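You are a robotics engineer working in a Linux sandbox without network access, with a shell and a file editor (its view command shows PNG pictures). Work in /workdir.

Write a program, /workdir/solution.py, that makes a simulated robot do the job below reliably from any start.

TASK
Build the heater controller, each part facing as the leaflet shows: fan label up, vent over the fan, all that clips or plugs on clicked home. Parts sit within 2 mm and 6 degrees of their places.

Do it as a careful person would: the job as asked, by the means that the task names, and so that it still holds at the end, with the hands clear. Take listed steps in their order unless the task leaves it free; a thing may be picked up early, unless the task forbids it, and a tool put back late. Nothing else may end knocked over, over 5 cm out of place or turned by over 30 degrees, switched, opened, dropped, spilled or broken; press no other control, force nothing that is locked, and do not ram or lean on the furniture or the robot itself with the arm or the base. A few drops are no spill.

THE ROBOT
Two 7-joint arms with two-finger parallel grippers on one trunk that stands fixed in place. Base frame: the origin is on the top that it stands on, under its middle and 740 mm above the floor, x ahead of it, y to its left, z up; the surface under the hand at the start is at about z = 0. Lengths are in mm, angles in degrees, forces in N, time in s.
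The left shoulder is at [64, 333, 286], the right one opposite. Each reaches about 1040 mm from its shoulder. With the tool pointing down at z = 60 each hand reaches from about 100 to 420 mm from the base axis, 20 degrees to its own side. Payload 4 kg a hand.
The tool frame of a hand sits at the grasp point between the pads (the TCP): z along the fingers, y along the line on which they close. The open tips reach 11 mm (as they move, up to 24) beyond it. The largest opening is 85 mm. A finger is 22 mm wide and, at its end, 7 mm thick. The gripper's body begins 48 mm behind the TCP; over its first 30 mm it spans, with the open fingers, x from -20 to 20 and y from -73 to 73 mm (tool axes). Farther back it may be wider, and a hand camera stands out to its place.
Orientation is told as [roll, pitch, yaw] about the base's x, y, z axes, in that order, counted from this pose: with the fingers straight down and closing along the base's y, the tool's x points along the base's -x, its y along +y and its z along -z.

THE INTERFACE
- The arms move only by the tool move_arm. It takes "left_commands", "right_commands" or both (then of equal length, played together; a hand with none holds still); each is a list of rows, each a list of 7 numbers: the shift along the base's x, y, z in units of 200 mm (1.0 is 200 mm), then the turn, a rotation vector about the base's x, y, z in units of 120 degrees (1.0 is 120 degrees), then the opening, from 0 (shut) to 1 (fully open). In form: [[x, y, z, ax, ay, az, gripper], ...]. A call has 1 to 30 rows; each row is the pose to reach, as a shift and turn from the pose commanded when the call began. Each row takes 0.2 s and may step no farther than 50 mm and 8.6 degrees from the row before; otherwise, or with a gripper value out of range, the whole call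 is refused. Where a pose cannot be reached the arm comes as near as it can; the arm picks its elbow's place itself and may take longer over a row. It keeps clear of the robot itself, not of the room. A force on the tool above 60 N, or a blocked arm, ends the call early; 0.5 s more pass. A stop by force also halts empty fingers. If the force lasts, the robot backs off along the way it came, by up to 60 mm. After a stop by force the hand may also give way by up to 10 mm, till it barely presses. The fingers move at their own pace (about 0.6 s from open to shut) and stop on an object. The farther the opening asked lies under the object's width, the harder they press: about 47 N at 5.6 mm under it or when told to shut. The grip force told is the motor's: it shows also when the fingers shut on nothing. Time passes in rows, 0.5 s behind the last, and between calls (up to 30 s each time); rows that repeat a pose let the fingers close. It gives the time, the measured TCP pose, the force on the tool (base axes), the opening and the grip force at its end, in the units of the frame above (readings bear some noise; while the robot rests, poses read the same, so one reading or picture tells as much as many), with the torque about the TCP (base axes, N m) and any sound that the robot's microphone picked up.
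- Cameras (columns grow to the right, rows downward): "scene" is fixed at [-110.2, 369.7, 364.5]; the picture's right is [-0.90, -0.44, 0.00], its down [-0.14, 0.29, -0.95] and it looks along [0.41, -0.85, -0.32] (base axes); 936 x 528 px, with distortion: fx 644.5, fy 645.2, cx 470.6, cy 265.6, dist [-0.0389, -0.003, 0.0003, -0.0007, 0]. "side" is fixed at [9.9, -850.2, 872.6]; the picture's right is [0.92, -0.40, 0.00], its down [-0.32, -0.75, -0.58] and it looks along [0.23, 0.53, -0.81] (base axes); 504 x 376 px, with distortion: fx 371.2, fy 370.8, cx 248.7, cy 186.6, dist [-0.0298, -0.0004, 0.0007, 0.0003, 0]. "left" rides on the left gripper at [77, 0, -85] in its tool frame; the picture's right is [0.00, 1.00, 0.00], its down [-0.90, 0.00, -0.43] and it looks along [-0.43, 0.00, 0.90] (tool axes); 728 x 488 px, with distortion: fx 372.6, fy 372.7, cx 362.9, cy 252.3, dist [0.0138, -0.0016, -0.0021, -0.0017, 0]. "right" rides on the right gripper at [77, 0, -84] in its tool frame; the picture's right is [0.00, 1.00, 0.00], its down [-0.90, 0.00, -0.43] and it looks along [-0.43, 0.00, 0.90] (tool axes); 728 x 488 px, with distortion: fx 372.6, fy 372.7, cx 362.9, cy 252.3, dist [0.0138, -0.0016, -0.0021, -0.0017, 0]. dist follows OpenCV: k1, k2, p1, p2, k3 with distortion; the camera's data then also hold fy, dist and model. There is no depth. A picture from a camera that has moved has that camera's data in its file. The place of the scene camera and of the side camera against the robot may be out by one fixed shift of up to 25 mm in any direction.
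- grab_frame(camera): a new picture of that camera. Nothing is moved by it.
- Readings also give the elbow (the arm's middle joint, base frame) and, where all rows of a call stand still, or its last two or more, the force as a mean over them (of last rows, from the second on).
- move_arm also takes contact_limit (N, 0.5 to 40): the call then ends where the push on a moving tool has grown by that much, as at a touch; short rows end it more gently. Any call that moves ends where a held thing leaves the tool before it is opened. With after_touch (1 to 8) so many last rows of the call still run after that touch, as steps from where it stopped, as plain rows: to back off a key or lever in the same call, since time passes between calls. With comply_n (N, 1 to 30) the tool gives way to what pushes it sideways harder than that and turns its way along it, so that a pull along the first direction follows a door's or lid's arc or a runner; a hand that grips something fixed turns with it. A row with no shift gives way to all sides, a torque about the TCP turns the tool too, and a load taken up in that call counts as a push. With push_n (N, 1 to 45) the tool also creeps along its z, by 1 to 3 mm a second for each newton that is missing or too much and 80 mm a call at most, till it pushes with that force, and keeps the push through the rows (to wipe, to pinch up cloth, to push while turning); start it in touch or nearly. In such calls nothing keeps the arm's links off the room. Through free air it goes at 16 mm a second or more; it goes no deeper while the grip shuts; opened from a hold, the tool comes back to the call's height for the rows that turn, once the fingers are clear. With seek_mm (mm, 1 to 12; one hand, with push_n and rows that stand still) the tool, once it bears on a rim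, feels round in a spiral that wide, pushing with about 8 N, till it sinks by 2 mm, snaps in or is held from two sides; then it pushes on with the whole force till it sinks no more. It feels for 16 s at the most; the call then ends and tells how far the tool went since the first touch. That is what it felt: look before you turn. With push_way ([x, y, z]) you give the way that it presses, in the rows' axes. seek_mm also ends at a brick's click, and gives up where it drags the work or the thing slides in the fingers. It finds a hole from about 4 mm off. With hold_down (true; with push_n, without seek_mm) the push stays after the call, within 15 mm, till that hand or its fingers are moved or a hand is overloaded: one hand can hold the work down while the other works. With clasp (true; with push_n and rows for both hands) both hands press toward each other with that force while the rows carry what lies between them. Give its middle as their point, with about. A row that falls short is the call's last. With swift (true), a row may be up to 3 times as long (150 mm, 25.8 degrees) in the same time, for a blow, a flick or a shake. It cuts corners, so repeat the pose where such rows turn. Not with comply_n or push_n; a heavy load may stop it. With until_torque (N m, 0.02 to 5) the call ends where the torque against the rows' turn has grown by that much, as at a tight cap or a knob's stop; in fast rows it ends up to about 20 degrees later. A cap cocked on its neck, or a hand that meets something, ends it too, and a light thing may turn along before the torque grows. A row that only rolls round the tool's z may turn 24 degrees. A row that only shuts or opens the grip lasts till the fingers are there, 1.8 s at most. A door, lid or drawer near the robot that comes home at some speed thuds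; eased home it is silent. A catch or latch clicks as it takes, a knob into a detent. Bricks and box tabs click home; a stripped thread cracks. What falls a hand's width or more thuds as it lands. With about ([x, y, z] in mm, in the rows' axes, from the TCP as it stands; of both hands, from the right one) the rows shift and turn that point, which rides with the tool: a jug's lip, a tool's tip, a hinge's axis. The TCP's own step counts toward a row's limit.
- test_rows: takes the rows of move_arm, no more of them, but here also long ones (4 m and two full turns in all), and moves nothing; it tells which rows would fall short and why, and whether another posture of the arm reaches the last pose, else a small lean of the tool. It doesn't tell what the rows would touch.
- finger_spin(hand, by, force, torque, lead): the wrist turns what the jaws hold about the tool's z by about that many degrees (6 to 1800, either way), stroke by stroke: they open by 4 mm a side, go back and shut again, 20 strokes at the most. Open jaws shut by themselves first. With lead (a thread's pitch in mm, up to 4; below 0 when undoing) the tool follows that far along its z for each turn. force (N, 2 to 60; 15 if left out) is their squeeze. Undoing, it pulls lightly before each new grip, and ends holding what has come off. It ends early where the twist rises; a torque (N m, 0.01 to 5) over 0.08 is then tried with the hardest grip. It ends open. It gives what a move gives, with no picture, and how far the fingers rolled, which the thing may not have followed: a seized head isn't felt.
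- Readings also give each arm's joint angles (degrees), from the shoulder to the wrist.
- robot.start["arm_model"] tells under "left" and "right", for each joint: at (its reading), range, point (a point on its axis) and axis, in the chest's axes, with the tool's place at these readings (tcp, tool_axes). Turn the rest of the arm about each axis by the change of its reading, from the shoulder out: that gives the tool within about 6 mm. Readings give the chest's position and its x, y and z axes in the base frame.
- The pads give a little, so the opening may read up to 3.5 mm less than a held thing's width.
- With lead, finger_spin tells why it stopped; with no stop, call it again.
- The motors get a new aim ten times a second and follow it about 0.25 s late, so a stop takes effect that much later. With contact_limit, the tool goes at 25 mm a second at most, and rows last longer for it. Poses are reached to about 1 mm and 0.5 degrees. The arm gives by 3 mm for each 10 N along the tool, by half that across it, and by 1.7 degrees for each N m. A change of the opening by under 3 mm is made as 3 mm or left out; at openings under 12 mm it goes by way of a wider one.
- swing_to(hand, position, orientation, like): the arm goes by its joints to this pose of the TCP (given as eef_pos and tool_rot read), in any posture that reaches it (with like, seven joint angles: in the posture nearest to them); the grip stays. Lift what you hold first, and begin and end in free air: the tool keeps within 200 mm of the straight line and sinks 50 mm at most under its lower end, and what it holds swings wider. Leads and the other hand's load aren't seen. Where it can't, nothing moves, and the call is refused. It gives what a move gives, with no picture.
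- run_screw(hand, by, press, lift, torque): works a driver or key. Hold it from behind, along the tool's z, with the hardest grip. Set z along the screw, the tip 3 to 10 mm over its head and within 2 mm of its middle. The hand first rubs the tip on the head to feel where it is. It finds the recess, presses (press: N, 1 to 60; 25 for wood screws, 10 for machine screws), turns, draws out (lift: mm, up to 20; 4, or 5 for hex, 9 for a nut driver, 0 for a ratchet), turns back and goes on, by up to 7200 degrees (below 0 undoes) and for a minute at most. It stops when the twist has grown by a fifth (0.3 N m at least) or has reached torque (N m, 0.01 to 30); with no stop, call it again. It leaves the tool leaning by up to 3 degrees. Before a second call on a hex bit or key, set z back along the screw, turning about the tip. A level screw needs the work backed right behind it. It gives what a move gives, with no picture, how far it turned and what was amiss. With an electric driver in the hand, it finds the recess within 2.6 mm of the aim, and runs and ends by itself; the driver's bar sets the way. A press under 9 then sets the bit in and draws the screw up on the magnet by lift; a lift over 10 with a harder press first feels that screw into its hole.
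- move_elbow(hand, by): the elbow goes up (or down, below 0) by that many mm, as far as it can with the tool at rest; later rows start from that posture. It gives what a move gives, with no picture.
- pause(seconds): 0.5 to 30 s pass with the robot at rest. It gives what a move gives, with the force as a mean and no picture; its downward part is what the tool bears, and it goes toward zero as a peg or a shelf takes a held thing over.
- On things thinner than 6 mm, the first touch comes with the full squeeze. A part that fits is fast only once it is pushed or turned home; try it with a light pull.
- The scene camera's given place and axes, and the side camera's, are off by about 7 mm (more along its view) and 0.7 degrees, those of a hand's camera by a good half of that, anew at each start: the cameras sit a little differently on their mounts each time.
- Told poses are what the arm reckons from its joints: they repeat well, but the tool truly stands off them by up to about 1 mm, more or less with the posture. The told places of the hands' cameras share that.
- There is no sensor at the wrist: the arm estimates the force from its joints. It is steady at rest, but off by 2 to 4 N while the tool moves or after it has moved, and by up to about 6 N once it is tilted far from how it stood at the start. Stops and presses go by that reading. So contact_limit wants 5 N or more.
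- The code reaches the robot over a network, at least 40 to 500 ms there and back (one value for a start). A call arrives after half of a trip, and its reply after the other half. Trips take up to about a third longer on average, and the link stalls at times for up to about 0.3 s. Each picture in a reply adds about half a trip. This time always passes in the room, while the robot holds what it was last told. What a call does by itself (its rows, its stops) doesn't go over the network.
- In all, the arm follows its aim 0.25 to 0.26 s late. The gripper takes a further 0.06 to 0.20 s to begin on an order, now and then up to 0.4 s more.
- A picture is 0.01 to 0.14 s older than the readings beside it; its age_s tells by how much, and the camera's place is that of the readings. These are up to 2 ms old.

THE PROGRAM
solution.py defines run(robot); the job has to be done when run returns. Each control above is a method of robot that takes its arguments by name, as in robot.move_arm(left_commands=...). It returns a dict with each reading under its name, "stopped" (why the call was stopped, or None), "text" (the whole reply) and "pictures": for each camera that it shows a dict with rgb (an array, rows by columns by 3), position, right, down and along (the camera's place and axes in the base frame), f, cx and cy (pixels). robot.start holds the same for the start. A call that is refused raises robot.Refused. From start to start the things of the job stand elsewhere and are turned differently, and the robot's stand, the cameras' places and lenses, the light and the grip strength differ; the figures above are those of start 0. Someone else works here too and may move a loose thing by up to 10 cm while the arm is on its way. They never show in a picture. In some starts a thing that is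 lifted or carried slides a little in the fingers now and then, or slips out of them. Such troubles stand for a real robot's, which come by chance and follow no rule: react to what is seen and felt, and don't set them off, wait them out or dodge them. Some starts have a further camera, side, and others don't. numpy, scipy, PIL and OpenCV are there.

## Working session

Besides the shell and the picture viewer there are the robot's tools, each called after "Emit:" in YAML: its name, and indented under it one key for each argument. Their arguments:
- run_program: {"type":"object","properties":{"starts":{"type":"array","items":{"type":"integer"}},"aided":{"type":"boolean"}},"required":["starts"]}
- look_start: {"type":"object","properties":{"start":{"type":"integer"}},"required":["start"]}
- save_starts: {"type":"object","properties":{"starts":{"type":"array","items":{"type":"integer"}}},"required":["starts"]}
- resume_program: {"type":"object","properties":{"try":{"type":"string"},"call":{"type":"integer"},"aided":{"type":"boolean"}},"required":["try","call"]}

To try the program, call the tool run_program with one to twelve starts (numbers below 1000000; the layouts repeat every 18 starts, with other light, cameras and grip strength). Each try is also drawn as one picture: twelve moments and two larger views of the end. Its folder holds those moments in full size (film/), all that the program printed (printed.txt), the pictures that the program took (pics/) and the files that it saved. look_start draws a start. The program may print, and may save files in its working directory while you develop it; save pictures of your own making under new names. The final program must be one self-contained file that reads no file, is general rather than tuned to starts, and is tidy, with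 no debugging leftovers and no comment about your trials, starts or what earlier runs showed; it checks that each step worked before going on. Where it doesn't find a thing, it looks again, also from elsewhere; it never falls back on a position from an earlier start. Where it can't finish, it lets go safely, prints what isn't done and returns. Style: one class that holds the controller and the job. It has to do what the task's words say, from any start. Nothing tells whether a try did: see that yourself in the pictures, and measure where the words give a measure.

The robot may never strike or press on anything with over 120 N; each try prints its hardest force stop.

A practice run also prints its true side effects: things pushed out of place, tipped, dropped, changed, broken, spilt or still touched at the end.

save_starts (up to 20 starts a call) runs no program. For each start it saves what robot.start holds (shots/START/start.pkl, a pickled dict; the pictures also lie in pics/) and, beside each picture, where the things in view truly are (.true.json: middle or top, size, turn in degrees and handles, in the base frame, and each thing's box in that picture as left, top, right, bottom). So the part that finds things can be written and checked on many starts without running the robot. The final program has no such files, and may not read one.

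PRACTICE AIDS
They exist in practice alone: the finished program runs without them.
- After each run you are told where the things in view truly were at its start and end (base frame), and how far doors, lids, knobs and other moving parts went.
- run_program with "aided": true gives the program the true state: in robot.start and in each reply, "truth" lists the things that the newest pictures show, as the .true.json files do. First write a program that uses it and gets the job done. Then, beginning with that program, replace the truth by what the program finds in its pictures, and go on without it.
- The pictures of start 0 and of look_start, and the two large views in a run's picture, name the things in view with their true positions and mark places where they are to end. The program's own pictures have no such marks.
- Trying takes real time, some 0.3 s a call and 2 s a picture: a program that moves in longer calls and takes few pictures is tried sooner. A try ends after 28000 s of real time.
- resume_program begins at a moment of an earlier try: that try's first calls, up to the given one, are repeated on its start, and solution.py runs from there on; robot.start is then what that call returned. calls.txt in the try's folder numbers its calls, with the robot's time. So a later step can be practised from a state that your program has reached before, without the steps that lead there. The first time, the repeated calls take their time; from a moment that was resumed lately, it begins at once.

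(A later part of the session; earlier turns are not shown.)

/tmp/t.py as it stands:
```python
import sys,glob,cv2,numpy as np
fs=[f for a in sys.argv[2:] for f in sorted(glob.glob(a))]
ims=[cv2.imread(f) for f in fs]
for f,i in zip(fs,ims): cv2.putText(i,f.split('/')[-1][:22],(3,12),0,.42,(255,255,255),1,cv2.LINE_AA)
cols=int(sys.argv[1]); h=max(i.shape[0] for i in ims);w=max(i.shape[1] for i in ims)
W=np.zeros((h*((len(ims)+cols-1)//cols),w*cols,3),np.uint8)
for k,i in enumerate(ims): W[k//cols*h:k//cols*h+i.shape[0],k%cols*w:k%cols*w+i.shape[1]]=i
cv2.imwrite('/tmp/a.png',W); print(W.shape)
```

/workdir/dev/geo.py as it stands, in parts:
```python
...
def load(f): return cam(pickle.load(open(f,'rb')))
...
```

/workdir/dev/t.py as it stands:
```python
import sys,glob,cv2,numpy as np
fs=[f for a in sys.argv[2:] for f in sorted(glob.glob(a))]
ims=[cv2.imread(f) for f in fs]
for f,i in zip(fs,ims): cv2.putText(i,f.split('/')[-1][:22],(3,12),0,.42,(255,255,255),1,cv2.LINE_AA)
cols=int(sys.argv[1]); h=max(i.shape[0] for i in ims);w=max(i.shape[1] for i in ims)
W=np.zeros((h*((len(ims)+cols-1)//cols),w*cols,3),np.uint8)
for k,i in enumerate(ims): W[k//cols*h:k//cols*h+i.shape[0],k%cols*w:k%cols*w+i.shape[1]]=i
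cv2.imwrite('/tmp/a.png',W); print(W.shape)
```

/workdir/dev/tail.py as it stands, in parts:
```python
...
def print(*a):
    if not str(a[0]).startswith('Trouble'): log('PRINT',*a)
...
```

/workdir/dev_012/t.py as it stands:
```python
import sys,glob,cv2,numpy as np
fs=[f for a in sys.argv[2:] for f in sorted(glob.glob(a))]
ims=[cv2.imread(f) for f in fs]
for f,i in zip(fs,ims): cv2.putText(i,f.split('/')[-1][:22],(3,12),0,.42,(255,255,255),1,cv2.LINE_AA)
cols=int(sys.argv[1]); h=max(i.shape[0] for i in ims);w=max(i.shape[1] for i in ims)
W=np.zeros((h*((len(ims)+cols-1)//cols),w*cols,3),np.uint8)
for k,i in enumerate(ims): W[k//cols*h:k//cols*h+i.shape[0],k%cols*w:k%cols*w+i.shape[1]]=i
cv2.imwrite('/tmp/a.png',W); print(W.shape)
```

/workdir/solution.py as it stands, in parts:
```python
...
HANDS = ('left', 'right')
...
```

View /tmp/a.png

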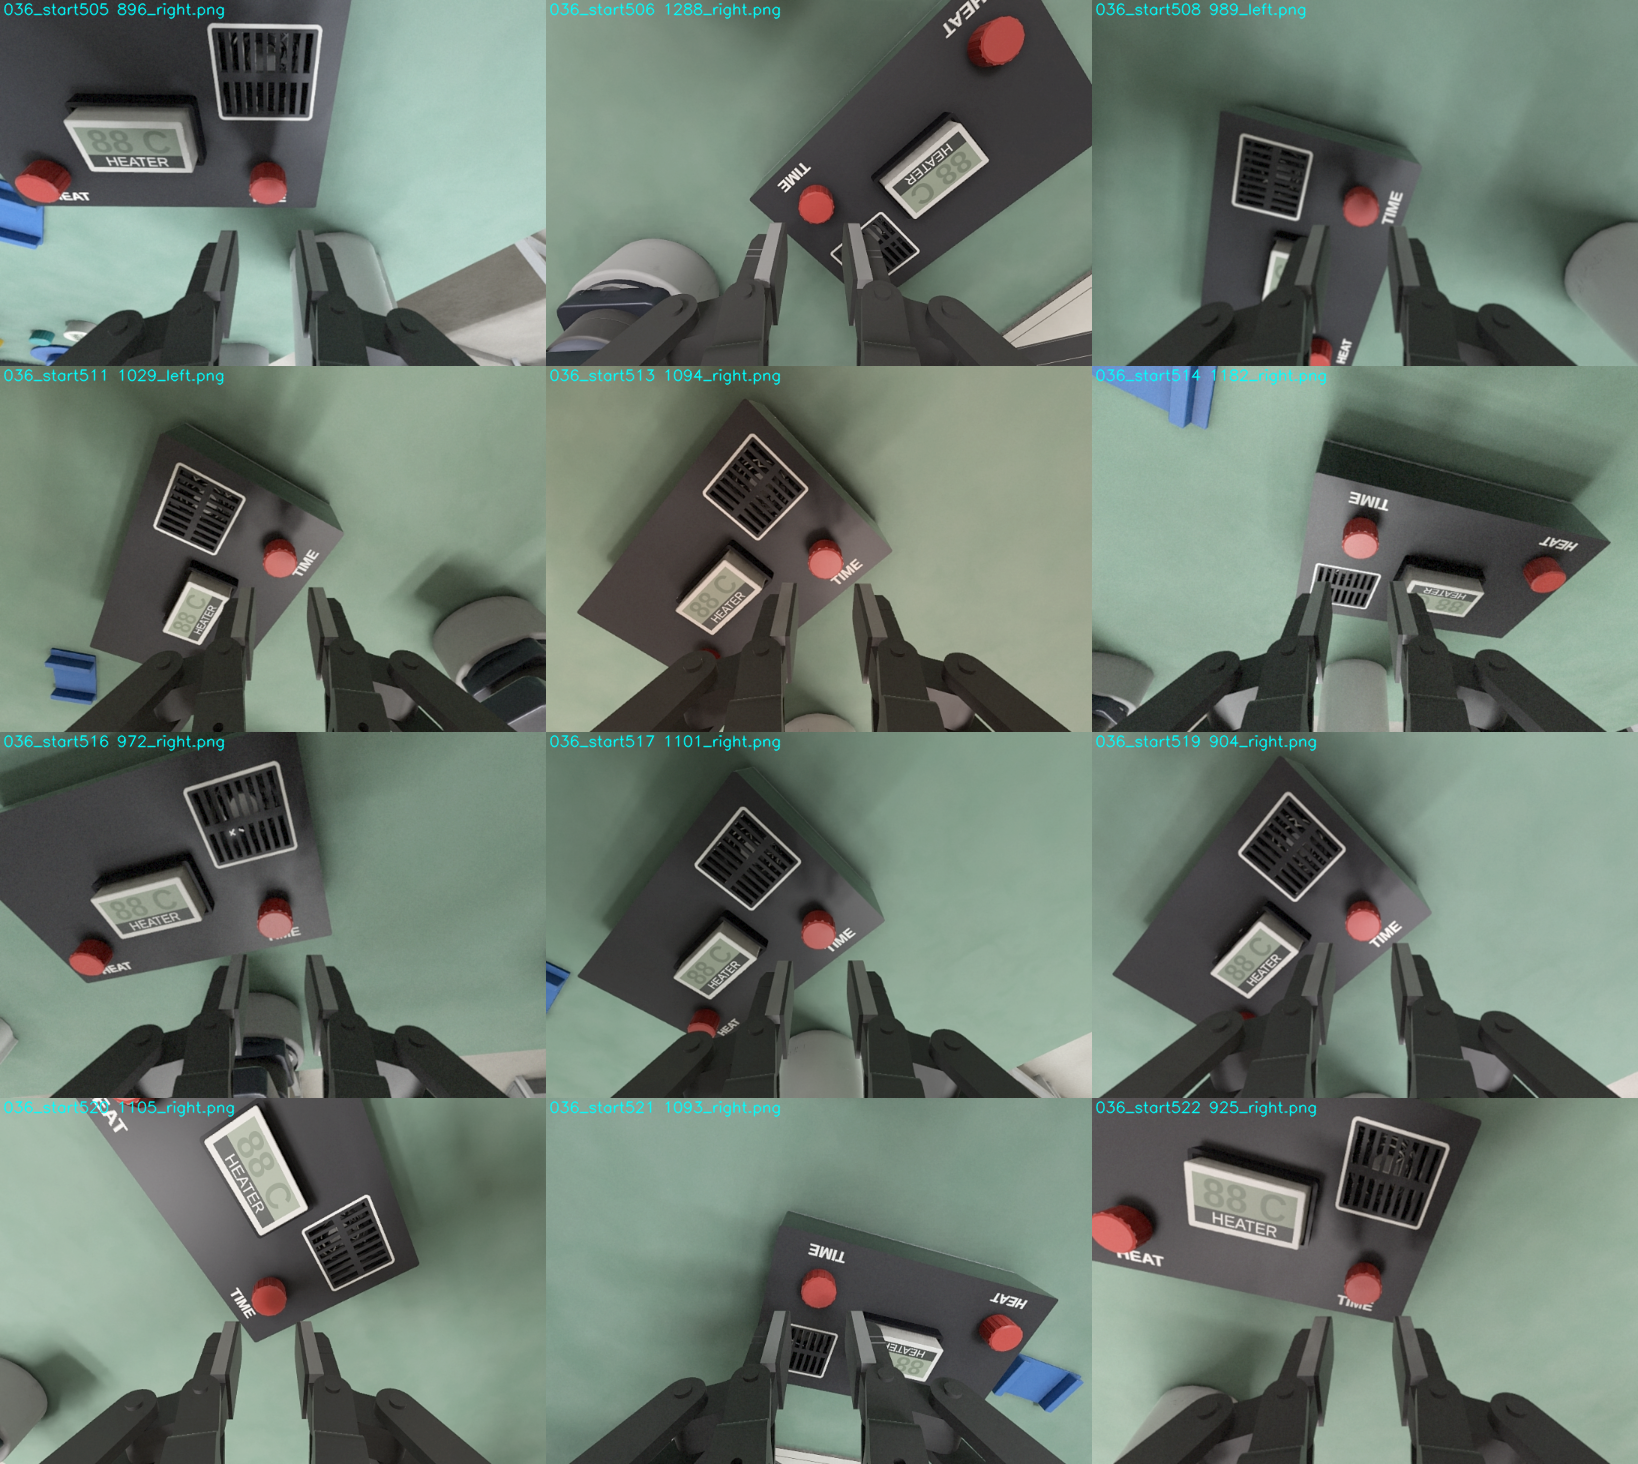

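View /tmp/b.png

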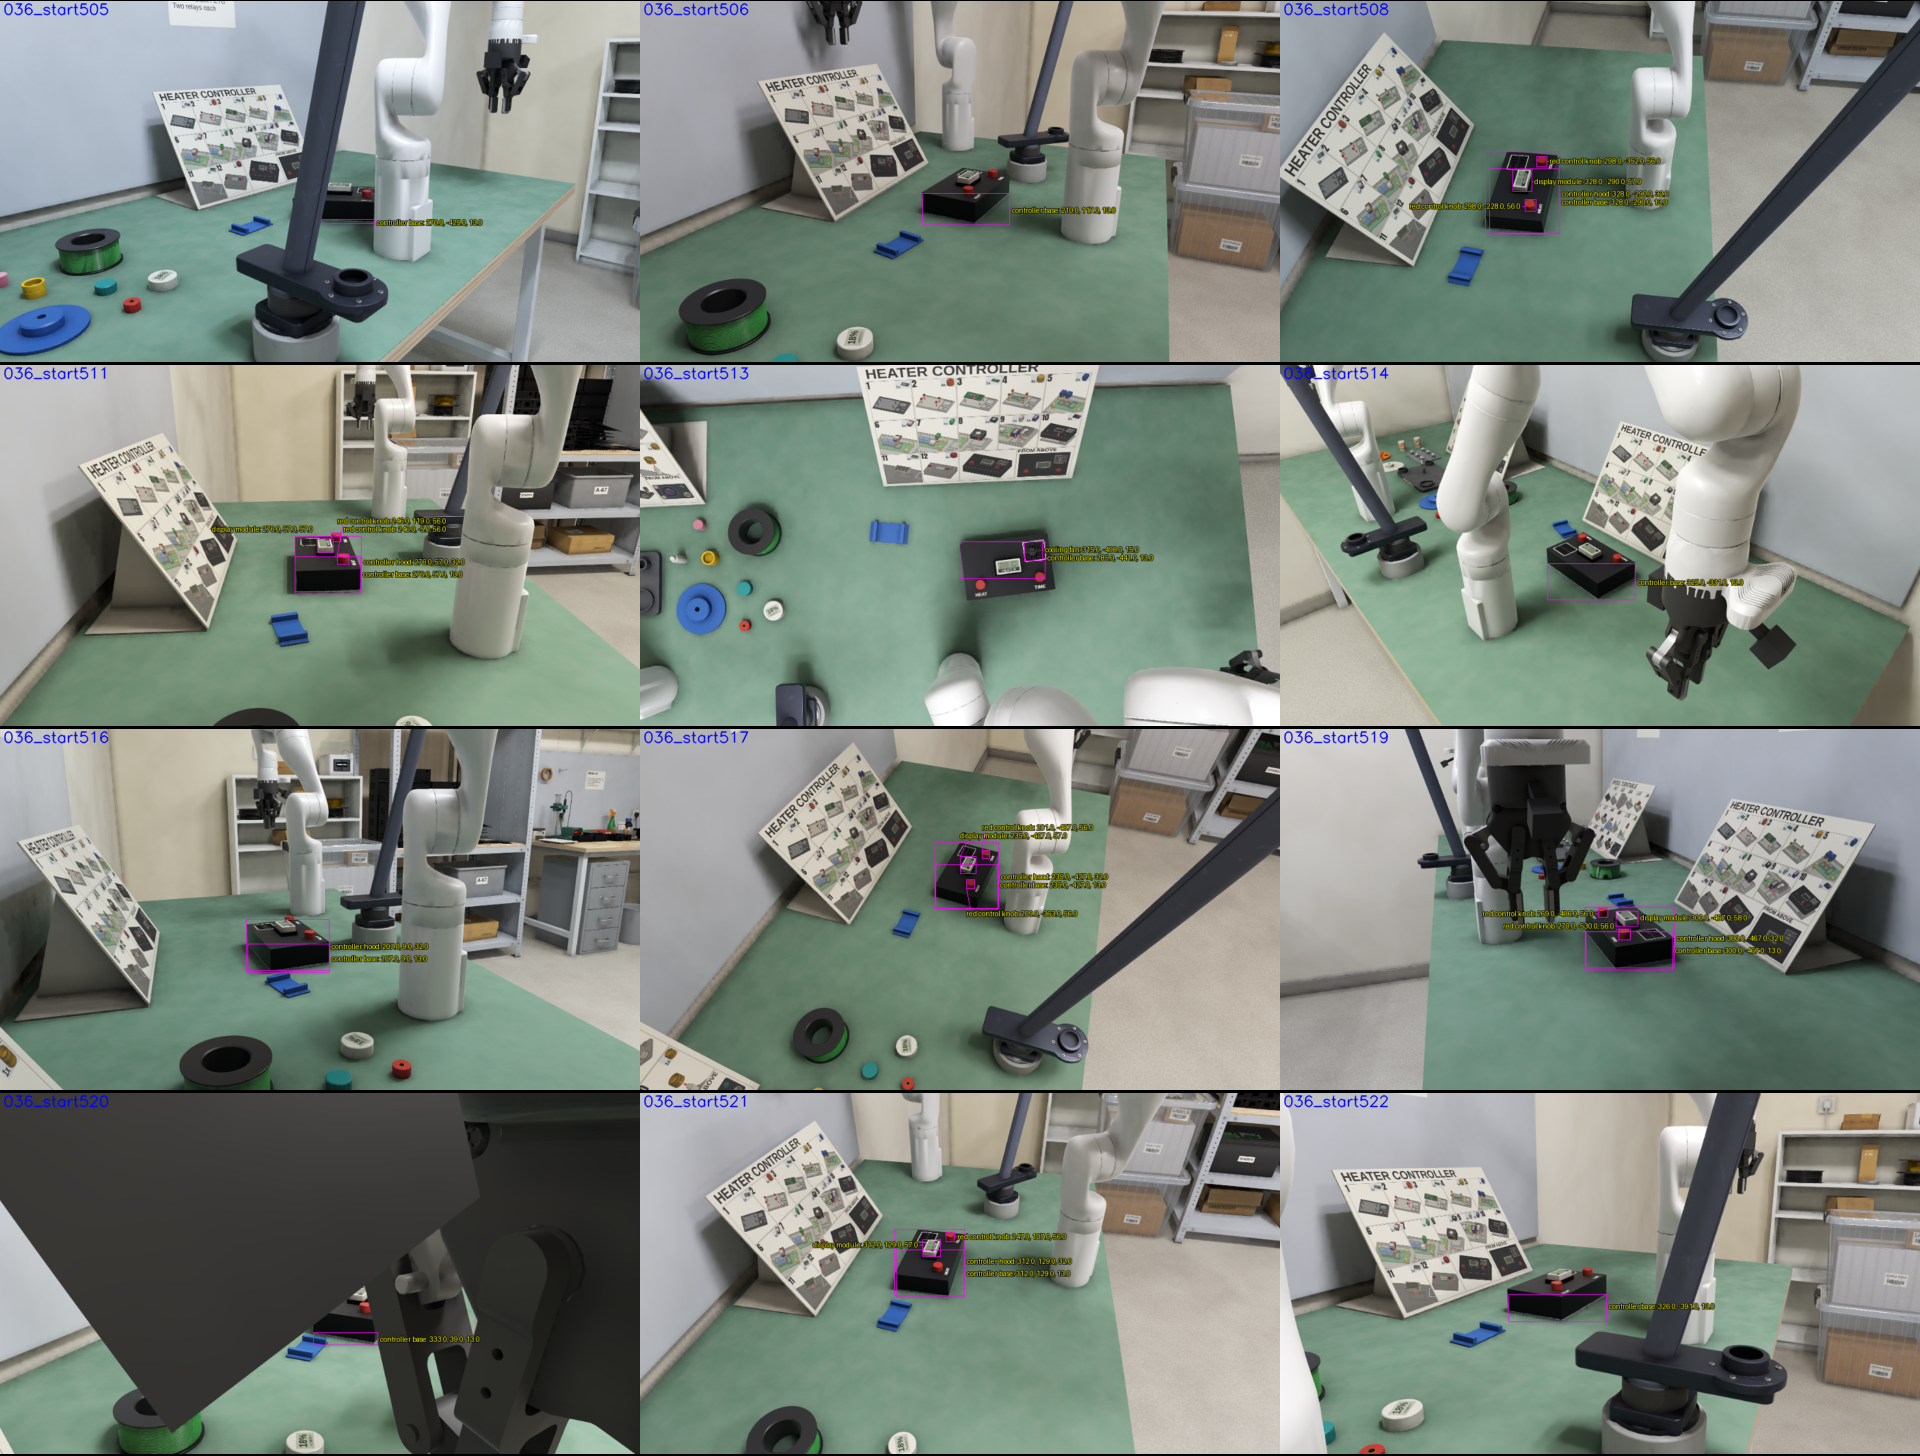

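```bash
cd /workdir && for s in 520 511; do echo == $s; tail -n 14 runs/036_start$s/calls.txt | tr '\n' ';'; echo; ls runs/036_start$s/pics/*_scene.json; python3 -c "
import json;d=json.load(open('runs/036_start$s/pics/000_scene.json'));print(d.get('position'))"; done; cat runs/033_start300/solution.py | tail -30; cat runs/033_start300/printed.txt | tail -5 | cut -c1-200; grep -h -i "STOP: .*force\|STOP: .* N" runs/0[23]*/log.txt | cut -c1-240 | head
```

```text
== 520
1037 1395.7 s move_arm;1038 1396.6 s move_arm;1039 1397.5 s move_arm;1040 1398.6 s move_arm;1041 1400.1 s move_arm;1042 1401.2 s move_arm;1043 1402.4 s pause;1044 1402.6 s grab_frame;1045 1403.9 s test_rows;1046 1408.7 s move_arm;1047 1410.5 s move_elbow;1048 1415.2 s move_arm;1049 1417.3 s move_elbow;1050 1418.6 s move_arm;
runs/036_start520/pics/000_scene.json
[88.7, 890.4, 345.1]
== 511
961 1374.3 s move_arm;962 1375.3 s move_arm;963 1376.3 s move_arm;964 1377.3 s move_arm;965 1378.5 s move_arm;966 1380.2 s move_arm;967 1381.4 s move_arm;968 1382.7 s pause;969 1383.0 s grab_frame;970 1383.8 s test_rows;971 1388.5 s move_arm;972 1390.5 s move_elbow;973 1393.2 s move_arm;974 1394.6 s move_elbow;
runs/036_start511/pics/000_scene.json
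[353.0, 886.2, 388.6]
import numpy as np
def show(r):
    for t in (r.get('truth') or []):
        if isinstance(t, dict) and any(k in t['name'] for k in ('plug','relay','controller board')): print('  ', t['name'], t['centre'], t['size'], t['tilt'], t['foot_top_z'])
def go(robot, d, g, n=1, **o):
    r = robot.move_arm(left_commands=[[*(np.array(d)*(k+1)/n/200), 0, 0, 0, g] for k in range(n)], **o)
    print(r['left_eef_pos'], r['left_force'], r['left_finger_gap'], r.get('heard'), r['stopped']); return r
def run(robot):
    r = robot.pause(seconds=.5); print(r['left_eef_pos'], r['left_tool_rot'], r['left_finger_gap'])
    g = robot.grab_frame(camera='left'); show(g)
    go(robot, (0,0,0), 0, 4); r = go(robot, (0,0,-30), 0, 3)
    for k in range(14):
        r = go(robot, (0,0,-2), 0)
        if r['left_force'][2] > 42 or r['stopped']: break
    go(robot, (0,0,50), 0, 3); go(robot, (0,0,0), .5, 4); show(robot.grab_frame(camera='left'))
[207.0, 2.2, 92.6] [-1.6, -1.0, -1.9] 0.0 None None
[207.0, 2.1, 92.3] [-1.6, -1.0, -1.8] 42.5 None None
   controller board [204.0, 37.0, 19.0] [104.0, 56.0, 9.0] 0 [15.0, 23.0]
   relay [203.0, 46.0, 28.0] [16.0, 19.0, 22.0] 1 [16.0, 39.0]
   relay [201.0, 66.0, 28.0] [16.0, 19.0, 22.0] 0 [16.0, 39.0]
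   #97 t=544.0 {} [240.5, -378.5, 65.7] F [0.7, 0.9, 0.8] gap 0.0 STOP: stopped in row 1 (left hand): the arm was blocked; the commanded pose is now the measured one  
   #430 t=592.4 {} [252.4, 46.0, 94.1] F [-1.3, 0.5, 1.2] gap 0.0 STOP: stopped in row 4 (left hand): the held thing left the tool; the commanded pose is now the measured one  
   #89 t=141.1 {} [172.1, 74.7, 85.1] F [0.5, 0.2, 0.6] gap 0.0 STOP: stopped in row 8 (right hand): the held thing left the tool; the commanded pose is now the measured one  
   #708 t=994.1 {} [284.3, 127.7, 87.1] F [-0.8, 2.0, 0.0] gap 0.0 STOP: stopped in row 7 (right hand): the held thing left the tool; the commanded pose is now the measured one  
   #488 t=694.7 {} [261.6, -245.4, 78.7] F [0.2, -0.5, 0.4] gap 0.0 STOP: stopped in row 11 (left hand): the held thing left the tool; the commanded pose is now the measured one  
   #596 t=834.1 {} [284.9, -409.3, 66.8] F [-0.7, -0.1, 1.3] gap 0.0 STOP: stopped in row 1 (left hand): the arm was blocked; the commanded pose is now the measured one  
   #990 t=1374.9 {} [262.5, -528.4, 107.2] F [-0.9, -0.7, 2.9] gap 0.0 STOP: stopped in row 5 (right hand): the held thing left the tool; the commanded pose is now the measured one  
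   #524 t=707.6 {} [240.9, -377.7, 65.5] F [-0.8, 1.7, 1.1] gap 0.0 STOP: stopped in row 1 (left hand): the arm was blocked; the commanded pose is now the measured one  
   #378 t=510.0 {} [70.1, 61.9, 205.7] F [-0.7, -1.0, -3.2] gap 0.0 STOP: stopped in row 10 (right hand): the held thing left the tool; the commanded pose is now the measured one  
   #664 t=867.0 {} [379.9, 132.0, 70.0] F [0.1, 0.2, 1.0] gap 40.0 STOP: stopped in row 13 (right hand): the arm was blocked (upper arm on something outside); the commanded pose is no  
```

View /workdir/runs/036_start520/film.png

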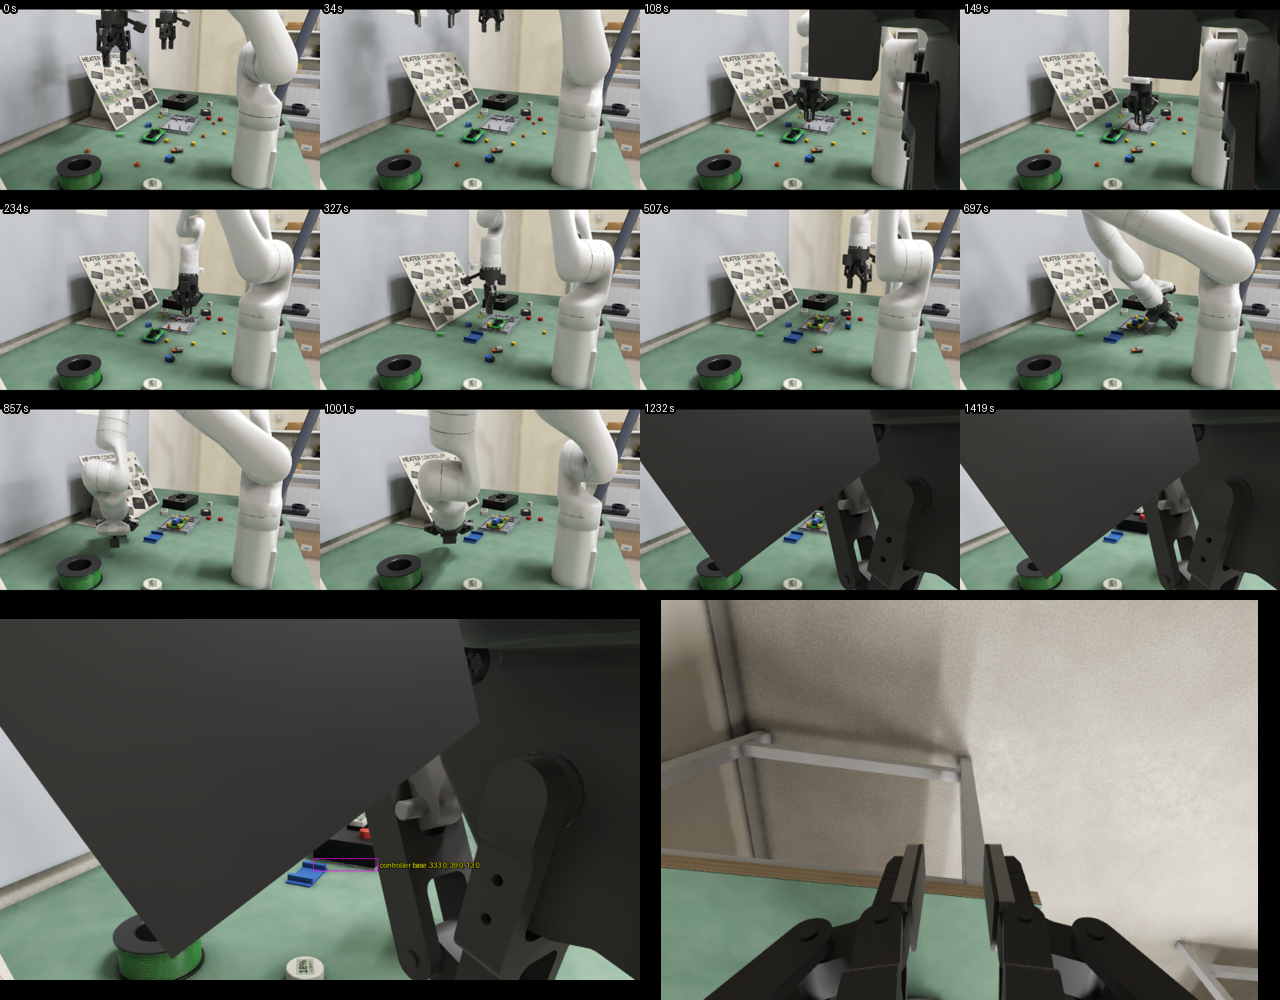

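```bash
cd /workdir && python3 - <<'E'
import re
for s in (511,520):
    L=[l.split() for l in open(f'runs/036_start{s}/calls.txt')]
    t=[0]+[float(l[1]) for l in L]; segs=[]; cur=[]
    for k,l in enumerate(L):
        d=t[k+1]-t[k]
        if l[3]=='move_arm': cur.append((int(l[0]),d))
        else:
            if cur: segs.append((cur,l[3])); cur=[]
    print(s,len(L),{n:sum(l[3]==n for l in L) for n in set(l[3] for l in L)})
    for c,n in segs:
        if len(c)>=17: print('  ',c[0][0],'-',c[-1][0],f't={t[c[0][0]]:.0f}',' '.join(f'{d:.1f}' for _,d in c),n)
E
grep -h -i "force" runs/0[12]*/log.txt runs/03*/log.txt | cut -c1-230 | head -12
```

```text
511 974 {'test_rows': 99, 'move_elbow': 24, 'swing_to': 2, 'grab_frame': 91, 'move_arm': 667, 'pause': 91}
   333 - 349 t=486 3.0 1.3 1.4 1.4 1.4 1.0 1.0 1.0 0.9 1.0 1.0 1.0 1.0 1.0 1.1 2.0 1.4 pause
   395 - 411 t=576 2.1 1.4 1.4 1.4 1.4 1.0 1.0 0.9 1.0 1.0 1.0 1.0 1.0 0.9 1.2 1.6 1.3 pause
   818 - 834 t=1200 2.1 1.4 1.4 1.4 1.4 1.0 0.9 1.0 1.0 1.0 1.0 1.0 0.9 1.0 1.2 1.6 1.2 pause
520 1050 {'test_rows': 110, 'move_elbow': 44, 'swing_to': 1, 'grab_frame': 100, 'move_arm': 695, 'pause': 100}
   556 - 574 t=768 1.1 0.9 1.6 1.3 1.3 1.3 0.9 0.9 0.9 0.9 0.9 0.9 0.9 0.9 1.0 0.9 1.5 0.9 1.4 test_rows
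   760 - 776 t=1049 2.2 1.3 1.3 1.3 1.3 0.9 0.9 0.9 0.9 0.9 0.9 0.9 0.9 0.9 1.1 1.8 1.1 pause
   906 - 922 t=1244 1.9 1.4 1.3 1.3 0.9 0.9 0.9 0.9 0.9 0.9 0.9 1.0 0.9 0.9 1.3 1.5 1.1 pause
   941 - 957 t=1287 2.0 1.3 1.3 1.3 1.3 0.9 0.9 0.9 1.0 0.9 0.9 0.9 0.9 0.9 1.4 1.5 1.2 pause
left_force: [1.5, 0.1, 1.0]
left_grasp_force: 0.1
left_force: [1.2, 0.0, 0.9]
left_grasp_force: 0.0
left_force: [1.0, -0.8, -0.5]
left_grasp_force: 0.0
left_force: [1.4, 0.3, 0.9]
left_grasp_force: 0.0
left_force: [3.2, 0.8, -0.6]
left_grasp_force: 0.0
left_force: [1.8, -0.2, -0.4]
left_grasp_force: 0.1
```

```bash
cd /workdir && for r in 036_start511 036_start520 032_start306; do echo == $r; grep -n -B3 -A4 swing_to runs/$r/calls.txt | cut -d: -f2 | sed 's/^[0-9]*-//' | tr '\n' ';'; echo; done; grep -h -o "STOP: stopped.*" runs/0*/log.txt | sed -E 's/[0-9]+/N/g; s/(left|right)/H/g' | cut -c1-110 | sort | uniq -c | sort -rn | head; grep -H "over 60\|above 60\|force on" runs/0*/log.txt | cut -c1-250 | head
```

```text
== 036_start511
519 743.7 s move_arm;520 744.6 s move_arm;521 747.2 s move_arm;522 758.9 s swing_to;523 759.6 s test_rows;524 760.1 s test_rows;525 763.7 s move_arm;526 765.0 s pause;-;645 947.6 s test_rows;646 952.5 s move_arm;647 954.0 s move_arm;648 964.5 s swing_to;649 964.9 s test_rows;650 967.4 s move_arm;651 967.8 s test_rows;652 968.1 s test_rows;
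== 036_start520
516 713.6 s pause;517 713.8 s grab_frame;518 716.0 s move_arm;519 726.8 s swing_to;520 727.2 s test_rows;521 727.4 s test_rows;522 729.9 s move_arm;523 731.1 s pause;
== 032_start306

     44 STOP: stopped in row N (H hand): the held thing H the tool; the commanded pose is now the measured one  
     22 STOP: stopped in row N (H hand): the force on the tool changed by as much as was asked; the commanded pose now
     11 STOP: stopped in row N (H hand): the arm was blocked; the commanded pose is now the measured one  
      4 STOP: stopped in row N (H hand): the arm was blocked (upper arm on something outside); the commanded pose is n
      3 STOP: stopped in row N (H hand): the held thing H the tool; the commanded pose is now the measured one thud 
      1 STOP: stopped in row N (H hand): the held thing H the tool; the commanded pose is now the measured one {'stopp
      1 STOP: stopped in row N (H hand): the force on the tool passed its limit at N N (the readings are from after th
      1 STOP: stopped in row N (H hand): the arm was blocked (hand on the other arm); the commanded pose is now the me
runs/009_start2/log.txt:   #544 t=974.0 {'contact_limit': 8} [365.8, 170.5, 33.1] F [-1.3, 0.4, 0.9] gap 18.9 STOP: stopped in row 1 (left hand): the force on the tool changed by as much as was asked; the commanded pose now lies on the row's line, as
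runs/017_start18/log.txt:   #562 t=932.8 {'contact_limit': 15} [325.6, -354.8, 74.5] F [-0.2, 3.7, -1.4] gap 18.7 STOP: stopped in row 1 (right hand): the force on the tool changed by as much as was asked; the commanded pose now l  
runs/017_start18/log.txt:  TROUBLE the right arm was stopped: stopped in row 1 (right hand): the force on the tool changed by as much as was asked; the commanded pose now lies on the row's line, as far along as the tool got
runs/017_start18/log.txt:   #608 t=1001.9 {'contact_limit': 15} [325.6, -354.6, 75.8] F [0.5, 1.6, -0.1] gap 19.1 STOP: stopped in row 1 (right hand): the force on the tool changed by as much as was asked; the commanded pose now l  
runs/017_start18/log.txt:  TROUBLE the right arm was stopped: stopped in row 1 (right hand): the force on the tool changed by as much as was asked; the commanded pose now lies on the row's line, as far along as the tool got
runs/017_start21/log.txt:   #188 t=263.0 {} [170.1, 104.5, 44.0] F [-0.4, 1.0, 0.3] gap 33.3 STOP: stopped in row 1 (left hand): the force on the tool passed its limit at 60 N (the readings are from after the   
runs/018_start28/log.txt:   #712 t=965.7 {'contact_limit': 15} [368.3, -55.4, 34.9] F [-0.5, 1.3, 0.9] gap 26.0 STOP: stopped in row 2 (right hand): the force on the tool changed by as much as was asked; the commanded pose now l  
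runs/018_start28/log.txt:  TROUBLE the right arm was stopped: stopped in row 2 (right hand): the force on the tool changed by as much as was asked; the commanded pose now lies on the row's line, as far along as the tool got
runs/018_start28/log.txt:   #725 t=992.0 {'contact_limit': 15} [365.1, -52.2, 36.3] F [3.7, -0.6, 3.1] gap 24.8 STOP: stopped in row 3 (left hand): the force on the tool changed by as much as was asked; the commanded pose now li  
runs/018_start28/log.txt:  TROUBLE the left arm was stopped: stopped in row 3 (left hand): the force on the tool changed by as much as was asked; the commanded pose now lies on the row's line, as far along as the tool got
```

```bash
cd /workdir && cp final_036.py solution.py && cat >> solution.py <<'E'


import sys as _sys
_run = run
class _Spy:
    def __init__(s, r): s.r = r; s.start = r.start; s.Refused = r.Refused; s.n = 0; s.hist = []
    def __getattr__(s, k):
        f = getattr(s.r, k)
        def g(**kw):
            r = f(**kw); s.n += 1
            if 'left_eef_pos' in r:
                h = kw.get('hand') or ('left' if 'left_commands' in kw else 'right')
                s.hist.append((s.n, k, h, r[h + '_eef_pos'], r[h + '_force'], r[h + '_finger_gap'], r.get('heard')))
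            if r.get('stopped'):
                fr, names = _sys._getframe(1), []
                while fr and len(names) < 7:
                    names.append(fr.f_code.co_name + (':' + fr.f_locals['name'] if fr.f_code.co_name == 'fit' else '')); fr = fr.f_back
                print('STOP', r['t'], names, r['stopped'][:130])
                if 'limit' in r['stopped']:
                    for x in s.hist[-9:]: print('   ', x)
            return r
        return g
def run(robot): _run(_Spy(robot))
E
```

```text
(no output)
```

Emit:
resume_program:
  try: "036_start511"
  call: 0

```text
refused: call: 1 to 974 in that try
```

```bash
cd /workdir && python3 - <<'E'
s=open('solution.py').read()
s=s.replace("def run(robot): _run(_Spy(robot))","""def run(robot):
    spy = _Spy(robot); spy.start = dict(robot.start)
    spy.start['pictures'] = {h: robot.grab_frame(camera=h)['pictures'][h] for h in HANDS}
    _run(spy)""")
open('solution.py','w').write(s)
E
```

```text
(no output)
```

Emit:
resume_program:
  try: "036_start511"
  call: 1

```text
start 511: the program ran to its end; ended at 1377 s after 966 calls; force stops 0; side effects: none; picture: runs/037_start511/film.png
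truly, at the start (base frame, mm): controller base middle [275.0, 60.0, 13.0], turned -90.0 degrees; controller board middle [350.0, 276.0, 17.0], turned -77.0 degrees; cooling fan middle [150.0, 77.0, 10.0], turned -92.0 degrees; power module middle [110.0, -48.0, 11.0], turned -167.0 degrees; humidity sensor middle [110.0, -266.0, 12.0], turned 12.0 degrees; board spacer middle [456.0, 368.0, 5.0], turned 57.0 degrees; board spacer middle [276.0, 420.0, 5.0], turned 112.0 degrees; board spacer middle [203.0, 315.0, 5.0], turned 77.0 degrees; board spacer middle [307.0, 193.0, 5.0], turned 11.0 degrees; board clip middle [426.0, 137.0, 6.0], turned -143.0 degrees; board clip middle [297.0, -104.0, 6.0], turned 180.0 degrees; board clip middle [162.0, 137.0, 6.0], turned -139.0 degrees; board clip middle [379.0, 69.0, 6.0], turned -53.0 degrees; relay middle [199.0, 263.0, 8.0], turned 128.0 degrees; relay middle [204.0, 202.0, 8.0], turned -59.0 degrees; radio module middle [144.0, 260.0, 9.0], turned -139.0 degrees
truly, at the end (base frame, mm): controller base middle [277.0, 59.0, 13.0], turned -90.0 degrees; controller board middle [277.0, 87.0, 19.0], turned -90.0 degrees; cooling fan middle [304.0, 0.0, 15.0], turned -90.0 degrees; power module middle [248.0, 12.0, 16.0], turned -90.0 degrees; board clip middle [256.0, 132.0, 23.0], turned -165.0 degrees; board clip middle [256.0, 42.0, 23.0], turned -154.0 degrees; relay middle [277.0, 116.0, 28.0], turned -90.0 degrees; relay middle [277.0, 95.0, 28.0], turned -89.0 degrees; radio module middle [277.0, 75.0, 25.0], turned -90.0 degrees; terminal plug middle [277.0, 56.0, 27.0], turned -90.0 degrees; controller hood middle [277.0, 59.0, 32.0], turned -90.0 degrees; display module middle [277.0, 59.0, 57.0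], turned -90.0 degrees; red control knob middle [247.0, -3.0, 56.0], turned -116.0 degrees; red control knob middle [247.0, 121.0, 56.0], turned 46.0 degrees; spool platter middle [225.0, 680.0, 10.0], turned -90.0 degrees; turntable base middle [285.0, 880.0, 31.0], turned -90.0 degrees
The heater controller is built.
```

Emit:
resume_program:
  try: "036_start520"
  call: 1

```text
start 520: the program ran to its end; ended at 1360 s after 1003 calls; force stops 2, the hardest at 87 N; side effects: none; picture: runs/038_start520/film.png
truly, at the start (base frame, mm): controller base middle [330.0, 38.0, 13.0], turned -90.0 degrees; controller board middle [375.0, 200.0, 17.0], turned -90.0 degrees; cooling fan middle [262.0, -133.0, 10.0], turned -157.0 degrees; power module middle [83.0, 78.0, 11.0], turned 78.0 degrees; humidity sensor middle [269.0, -276.0, 12.0], turned -119.0 degrees; board spacer middle [207.0, -19.0, 5.0], turned 43.0 degrees; board spacer middle [515.0, 375.0, 5.0], turned -142.0 degrees; board spacer middle [219.0, 127.0, 5.0], turned 57.0 degrees; board spacer middle [343.0, 386.0, 5.0], turned 35.0 degrees; board clip middle [322.0, 217.0, 6.0], turned -142.0 degrees; board clip middle [435.0, -8.0, 6.0], turned 172.0 degrees; board clip middle [154.0, 69.0, 6.0], turned 11.0 degrees; board clip middle [236.0, 204.0, 6.0], turned 20.0 degrees; relay middle [436.0, 109.0, 8.0], turned -150.0 degrees; relay middle [271.0, 329.0, 8.0], turned 168.0 degrees; radio module middle [269.0, 267.0, 9.0], turned -57.0 degrees
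truly, at the end (base frame, mm): controller base middle [332.0, 39.0, 13.0], turned -91.0 degrees; controller board middle [333.0, 67.0, 19.0], turned -91.0 degrees; cooling fan middle [357.0, -21.0, 15.0], turned 179.0 degrees; power module middle [301.0, -8.0, 16.0], turned -91.0 degrees; humidity sensor middle [301.0, -36.0, 17.0], turned -91.0 degrees; board spacer middle [354.0, 111.0, 10.0], turned 41.0 degrees; board spacer middle [311.0, 22.0, 10.0], turned 154.0 degrees; board spacer middle [312.0, 112.0, 10.0], turned 55.0 degrees; board clip middle [354.0, 111.0, 23.0], turned -158.0 degrees; board clip middle [353.0, 21.0, 23.0], turned -175.0 degrees; board clip middle [312.0, 112.0, 23.0], turned 39.0 degrees; board clip middle [311.0, 22.0, 23.0], turned 5.0 degrees; relay middle [333.0, 75.0, 28.0], turned -90.0 degrees; relay middle [333.0, 96.0, 28.0], turned -90.0 degrees; radio module middle [333.0, 55.0, 25.0], turned -91.0 degrees; terminal plug middle [332.0, 36.0, 27.0], turned -90.0 degrees
ring', 'fit:relay', 'build'] stopped in row 1 (left hand): the force on the tool passed its limit at 87 N (the readings are from after the stop); the commanded
    (461, 'move_arm', 'left', [437.3, 109.5, 28.2], [1.1, 0.5, 0.4], 27.6, None)
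    (462, 'move_arm', 'left', [438.5, 109.9, 28.3], [-0.1, -0.5, -0.2], 27.6, None)
    (463, 'move_arm', 'left', [437.6, 109.3, 28.4], [0.7, -0.9, -0.4], 27.6, None)
    (464, 'move_arm', 'left', [438.4, 109.9, 28.3], [0.2, -0.5, -0.3], 27.6, None)
    (465, 'move_arm', 'left', [438.4, 109.9, 28.3], [0.1, -0.5, -0.2], 19.2, None)
    (466, 'move_arm', 'left', [437.8, 109.6, 73.3], [0.3, -0.1, -0.8], 18.9, None)
    (468, 'move_arm', 'left', [202.5, 25.4, 66.6], [0.8, 1.0, 0.5], 18.9, None)
    (469, 'pause', 'right', [59.5, -789.4, 229.7], [0.5, -0.2, 0.6], 18.9, None)
    (471, 'move_arm', 'left', [201.8, 25.5, 39.0], [0.1, 0.6, 1.0], 20.4, None)
Trouble with the relay: the left arm was stopped: stopped in row 1 (left hand): the force on the tool passed its limit at 87 N (the readings are from after the stop); the commanded pose is now the measured one.
Trouble with the relay: something lies near the free spot.
STOP 921.9 ['play', 'follow', 'try_travel', 'travel', 'insert', 'bring', 'fit:plug'] stopped in row 5 (left hand): the held thing left the tool; the commanded pose is now the measured one
Trouble with the plug: the left arm was stopped: stopped in row 5 (left hand): the held thing left the tool; the commanded pose is now the measured one.
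STOP 1269.5 ['play', 'push', 'press_home', 'secure', 'fit:display', 'build', 'run'] stopped in row 1 (right hand): the force on the tool passed its limit at 60 N (the readings are from after the stop); the commande
    (920, 'move_arm', 'right', [331.3, 38.5, 94.6], [0.1, 1.2, -0.8], 0.0, None)
    (921, 'move_arm', 'right', [331.5, 38.9, 94.5], [-1.6, -0.8, 7.3], 0.0, None)
    (922, 'move_arm', 'right', [331.5, 38.9, 94.5], [-2.2, -2.0, 11.6], 0.0, None)
    (923, 'move_arm', 'right', [331.6, 38.9, 94.4], [-3.4, -3.6, 17.7], 0.0, None)
    (924, 'move_arm', 'right', [331.4, 39.0, 94.4], [-2.6, -2.1, 20.7], 0.0, None)
    (925, 'move_arm', 'right', [331.3, 39.0, 94.3], [-3.7, -3.3, 24.7], 0.0, None)
    (926, 'move_arm', 'right', [331.4, 39.0, 94.3], [-2.7, -3.5, 28.1], 0.0, None)
    (927, 'move_arm', 'right', [331.4, 39.1, 94.0], [-3.7, -2.9, 31.4], 0.0, None)
    (928, 'move_arm', 'right', [331.3, 38.9, 90.4], [-0.3, 1.2, 0.7], 0.0, 'snap')
The heater controller is built.
```

```bash
cd /workdir && cp final_036.py solution.py; head -8 runs/038_start520/printed.txt | cut -c1-220; python3 - <<'E'
import glob,os,json
fs=sorted(glob.glob('runs/038_start520/pics/*.png'),key=lambda f:int(os.path.basename(f).split('_')[0]))
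for f in fs:
    n=int(os.path.basename(f).split('_')[0])
    if 480<n<560: d=json.load(open(f[:-3]+'json')); print(f,d['position'],d.get('t'))
E
sed -n 465,492p runs/038_start520/calls.txt | tr '\n' ';'
```

```text
STOP 510.8 ['play', 'follow', 'try_travel', '<genexpr>', 'set_down', 'bring', 'fit:relay'] stopped in row 1 (left hand): the held thing left the tool; the commanded pose is now the measured one
Trouble with the relay: the left arm was stopped: stopped in row 1 (left hand): the held thing left the tool; the commanded pose is now the measured one.
STOP 659.5 ['play', 'follow', 'glide', 'set_down', 'bring', 'fit:relay', 'build'] stopped in row 1 (left hand): the force on the tool passed its limit at 87 N (the readings are from after the stop); the commanded
    (461, 'move_arm', 'left', [437.3, 109.5, 28.2], [1.1, 0.5, 0.4], 27.6, None)
    (462, 'move_arm', 'left', [438.5, 109.9, 28.3], [-0.1, -0.5, -0.2], 27.6, None)
    (463, 'move_arm', 'left', [437.6, 109.3, 28.4], [0.7, -0.9, -0.4], 27.6, None)
    (464, 'move_arm', 'left', [438.4, 109.9, 28.3], [0.2, -0.5, -0.3], 27.6, None)
    (465, 'move_arm', 'left', [438.4, 109.9, 28.3], [0.1, -0.5, -0.2], 19.2, None)
runs/038_start520/pics/485_left.png [331.1, 172.6, 176.9] None
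runs/038_start520/pics/503_left.png [330.8, 172.0, 185.0] None
runs/038_start520/pics/510_left.png [504.6, 147.9, 157.5] None
runs/038_start520/pics/521_left.png [274.9, -1.1, 150.8] None
runs/038_start520/pics/527_left.png [245.2, -181.7, 150.6] None
runs/038_start520/pics/534_left.png [273.6, -190.8, 244.8] None
runs/038_start520/pics/538_left.png [306.9, 24.5, 177.6] None
runs/038_start520/pics/542_left.png [219.2, -81.6, 178.5] None
runs/038_start520/pics/547_left.png [99.6, -12.4, 177.7] None
runs/038_start520/pics/553_left.png [326.2, -6.7, 90.1] None
465 648.2 s move_arm;466 649.5 s move_arm;467 650.9 s move_arm;468 652.6 s move_arm;469 653.7 s move_arm;470 653.9 s test_rows;471 656.8 s move_arm;472 658.0 s pause;473 658.2 s grab_frame;474 659.5 s move_arm;475 660.6 s move_arm;476 661.2 s test_rows;477 663.6 s move_arm;478 664.8 s pause;479 665.0 s grab_frame;480 668.7 s move_arm;481 670.0 s move_arm;482 670.2 s test_rows;483 671.5 s move_arm;484 672.7 s pause;485 672.9 s grab_frame;486 674.2 s test_rows;487 676.3 s move_arm;488 677.5 s pause;489 677.7 s grab_frame;490 678.0 s test_rows;491 681.2 s move_arm;492 682.4 s pause;
```

```bash
cd /workdir && python3 dev/t.py 2 runs/038_start520/pics/{521,527,534,538}_left.png; grep -n -A32 "^def sight_things" dev/p_find.py
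```

```text
(976, 1456, 3)
221:def sight_things(views, names, scene=(), any_way=False, is_foreign=None):
222-    """The parts of the named kinds that pictures show apart from a known scene, best first."""
223-    sightings, things = [], []
224-    for view in views:
225-        for middle, area in blobs(~view.bench & ~hidden(view, view.blind + list(scene), 3 + 4 * any_way)):
226-            if rays(view, middle)[2] < -0.3 and not (is_foreign and is_foreign(on_level(view, middle, 8))):
227-                for name in names:
228-                    score, T = recognise(view, KINDS[name].solids, middle, area, rests(name, any_way), scene)
229-                    if score > 0.3:
230-                        sightings.append((score, name, view, T))
231-    for score, name, view, T in sorted(sightings, key=lambda s: -s[0]):
232-        kind = KINDS[name]
233-        middle = middle_of(kind.solids, T)
234-        same = [t for t in things if np.linalg.norm(middle_of(t.kind.solids, t.T) - middle) < 28]
235-        if not same:
236-            things.append(part(name, T, doubtful=any_way, score=score, sightings=[(score, view, T)]))
237-        elif same[0].name == name:
238-            T = nearest_alike(kind, T, same[0].T)
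239-            if apart(T, same[0].T)[1] < 15:
240-                same[0].sightings.append((score, view, T))
241-    return things
242-
243-
244-def evidence(view, name, scene):
245-    """At half size: up to 1 where a picture has a part's colours for no known reason, below 0 where it has not."""
246-    rgb, bench = view.rgb[::2, ::2], view.bench[::2, ::2]
247-    pixels = np.stack(np.meshgrid(*(np.arange(0, n, 2) for n in view.size)), -1).reshape(-1, 2)
248-    _, material, up, _ = (a.reshape(bench.shape) for a in render(view, scene, pixels))
249-    known = np.maximum(likeness(rgb, PALETTE[2 * material + up]) * (material > UNKNOWN), bench)
250-    known = cv2.dilate(known.astype(np.float32), np.ones((2, 2), np.uint8))
251-    own = {2 * int(solid[7]) + up for solid in KINDS[name].solids for up in (0, 1)}
252-    alike = np.max([likeness(rgb, PALETTE[shade]) for shade in own], axis=0) * ~bench
253-    signs = (alike * (1 - known) - (1 - alike) * (0.2 + 0.5 * known)) * (material != UNKNOWN)
```

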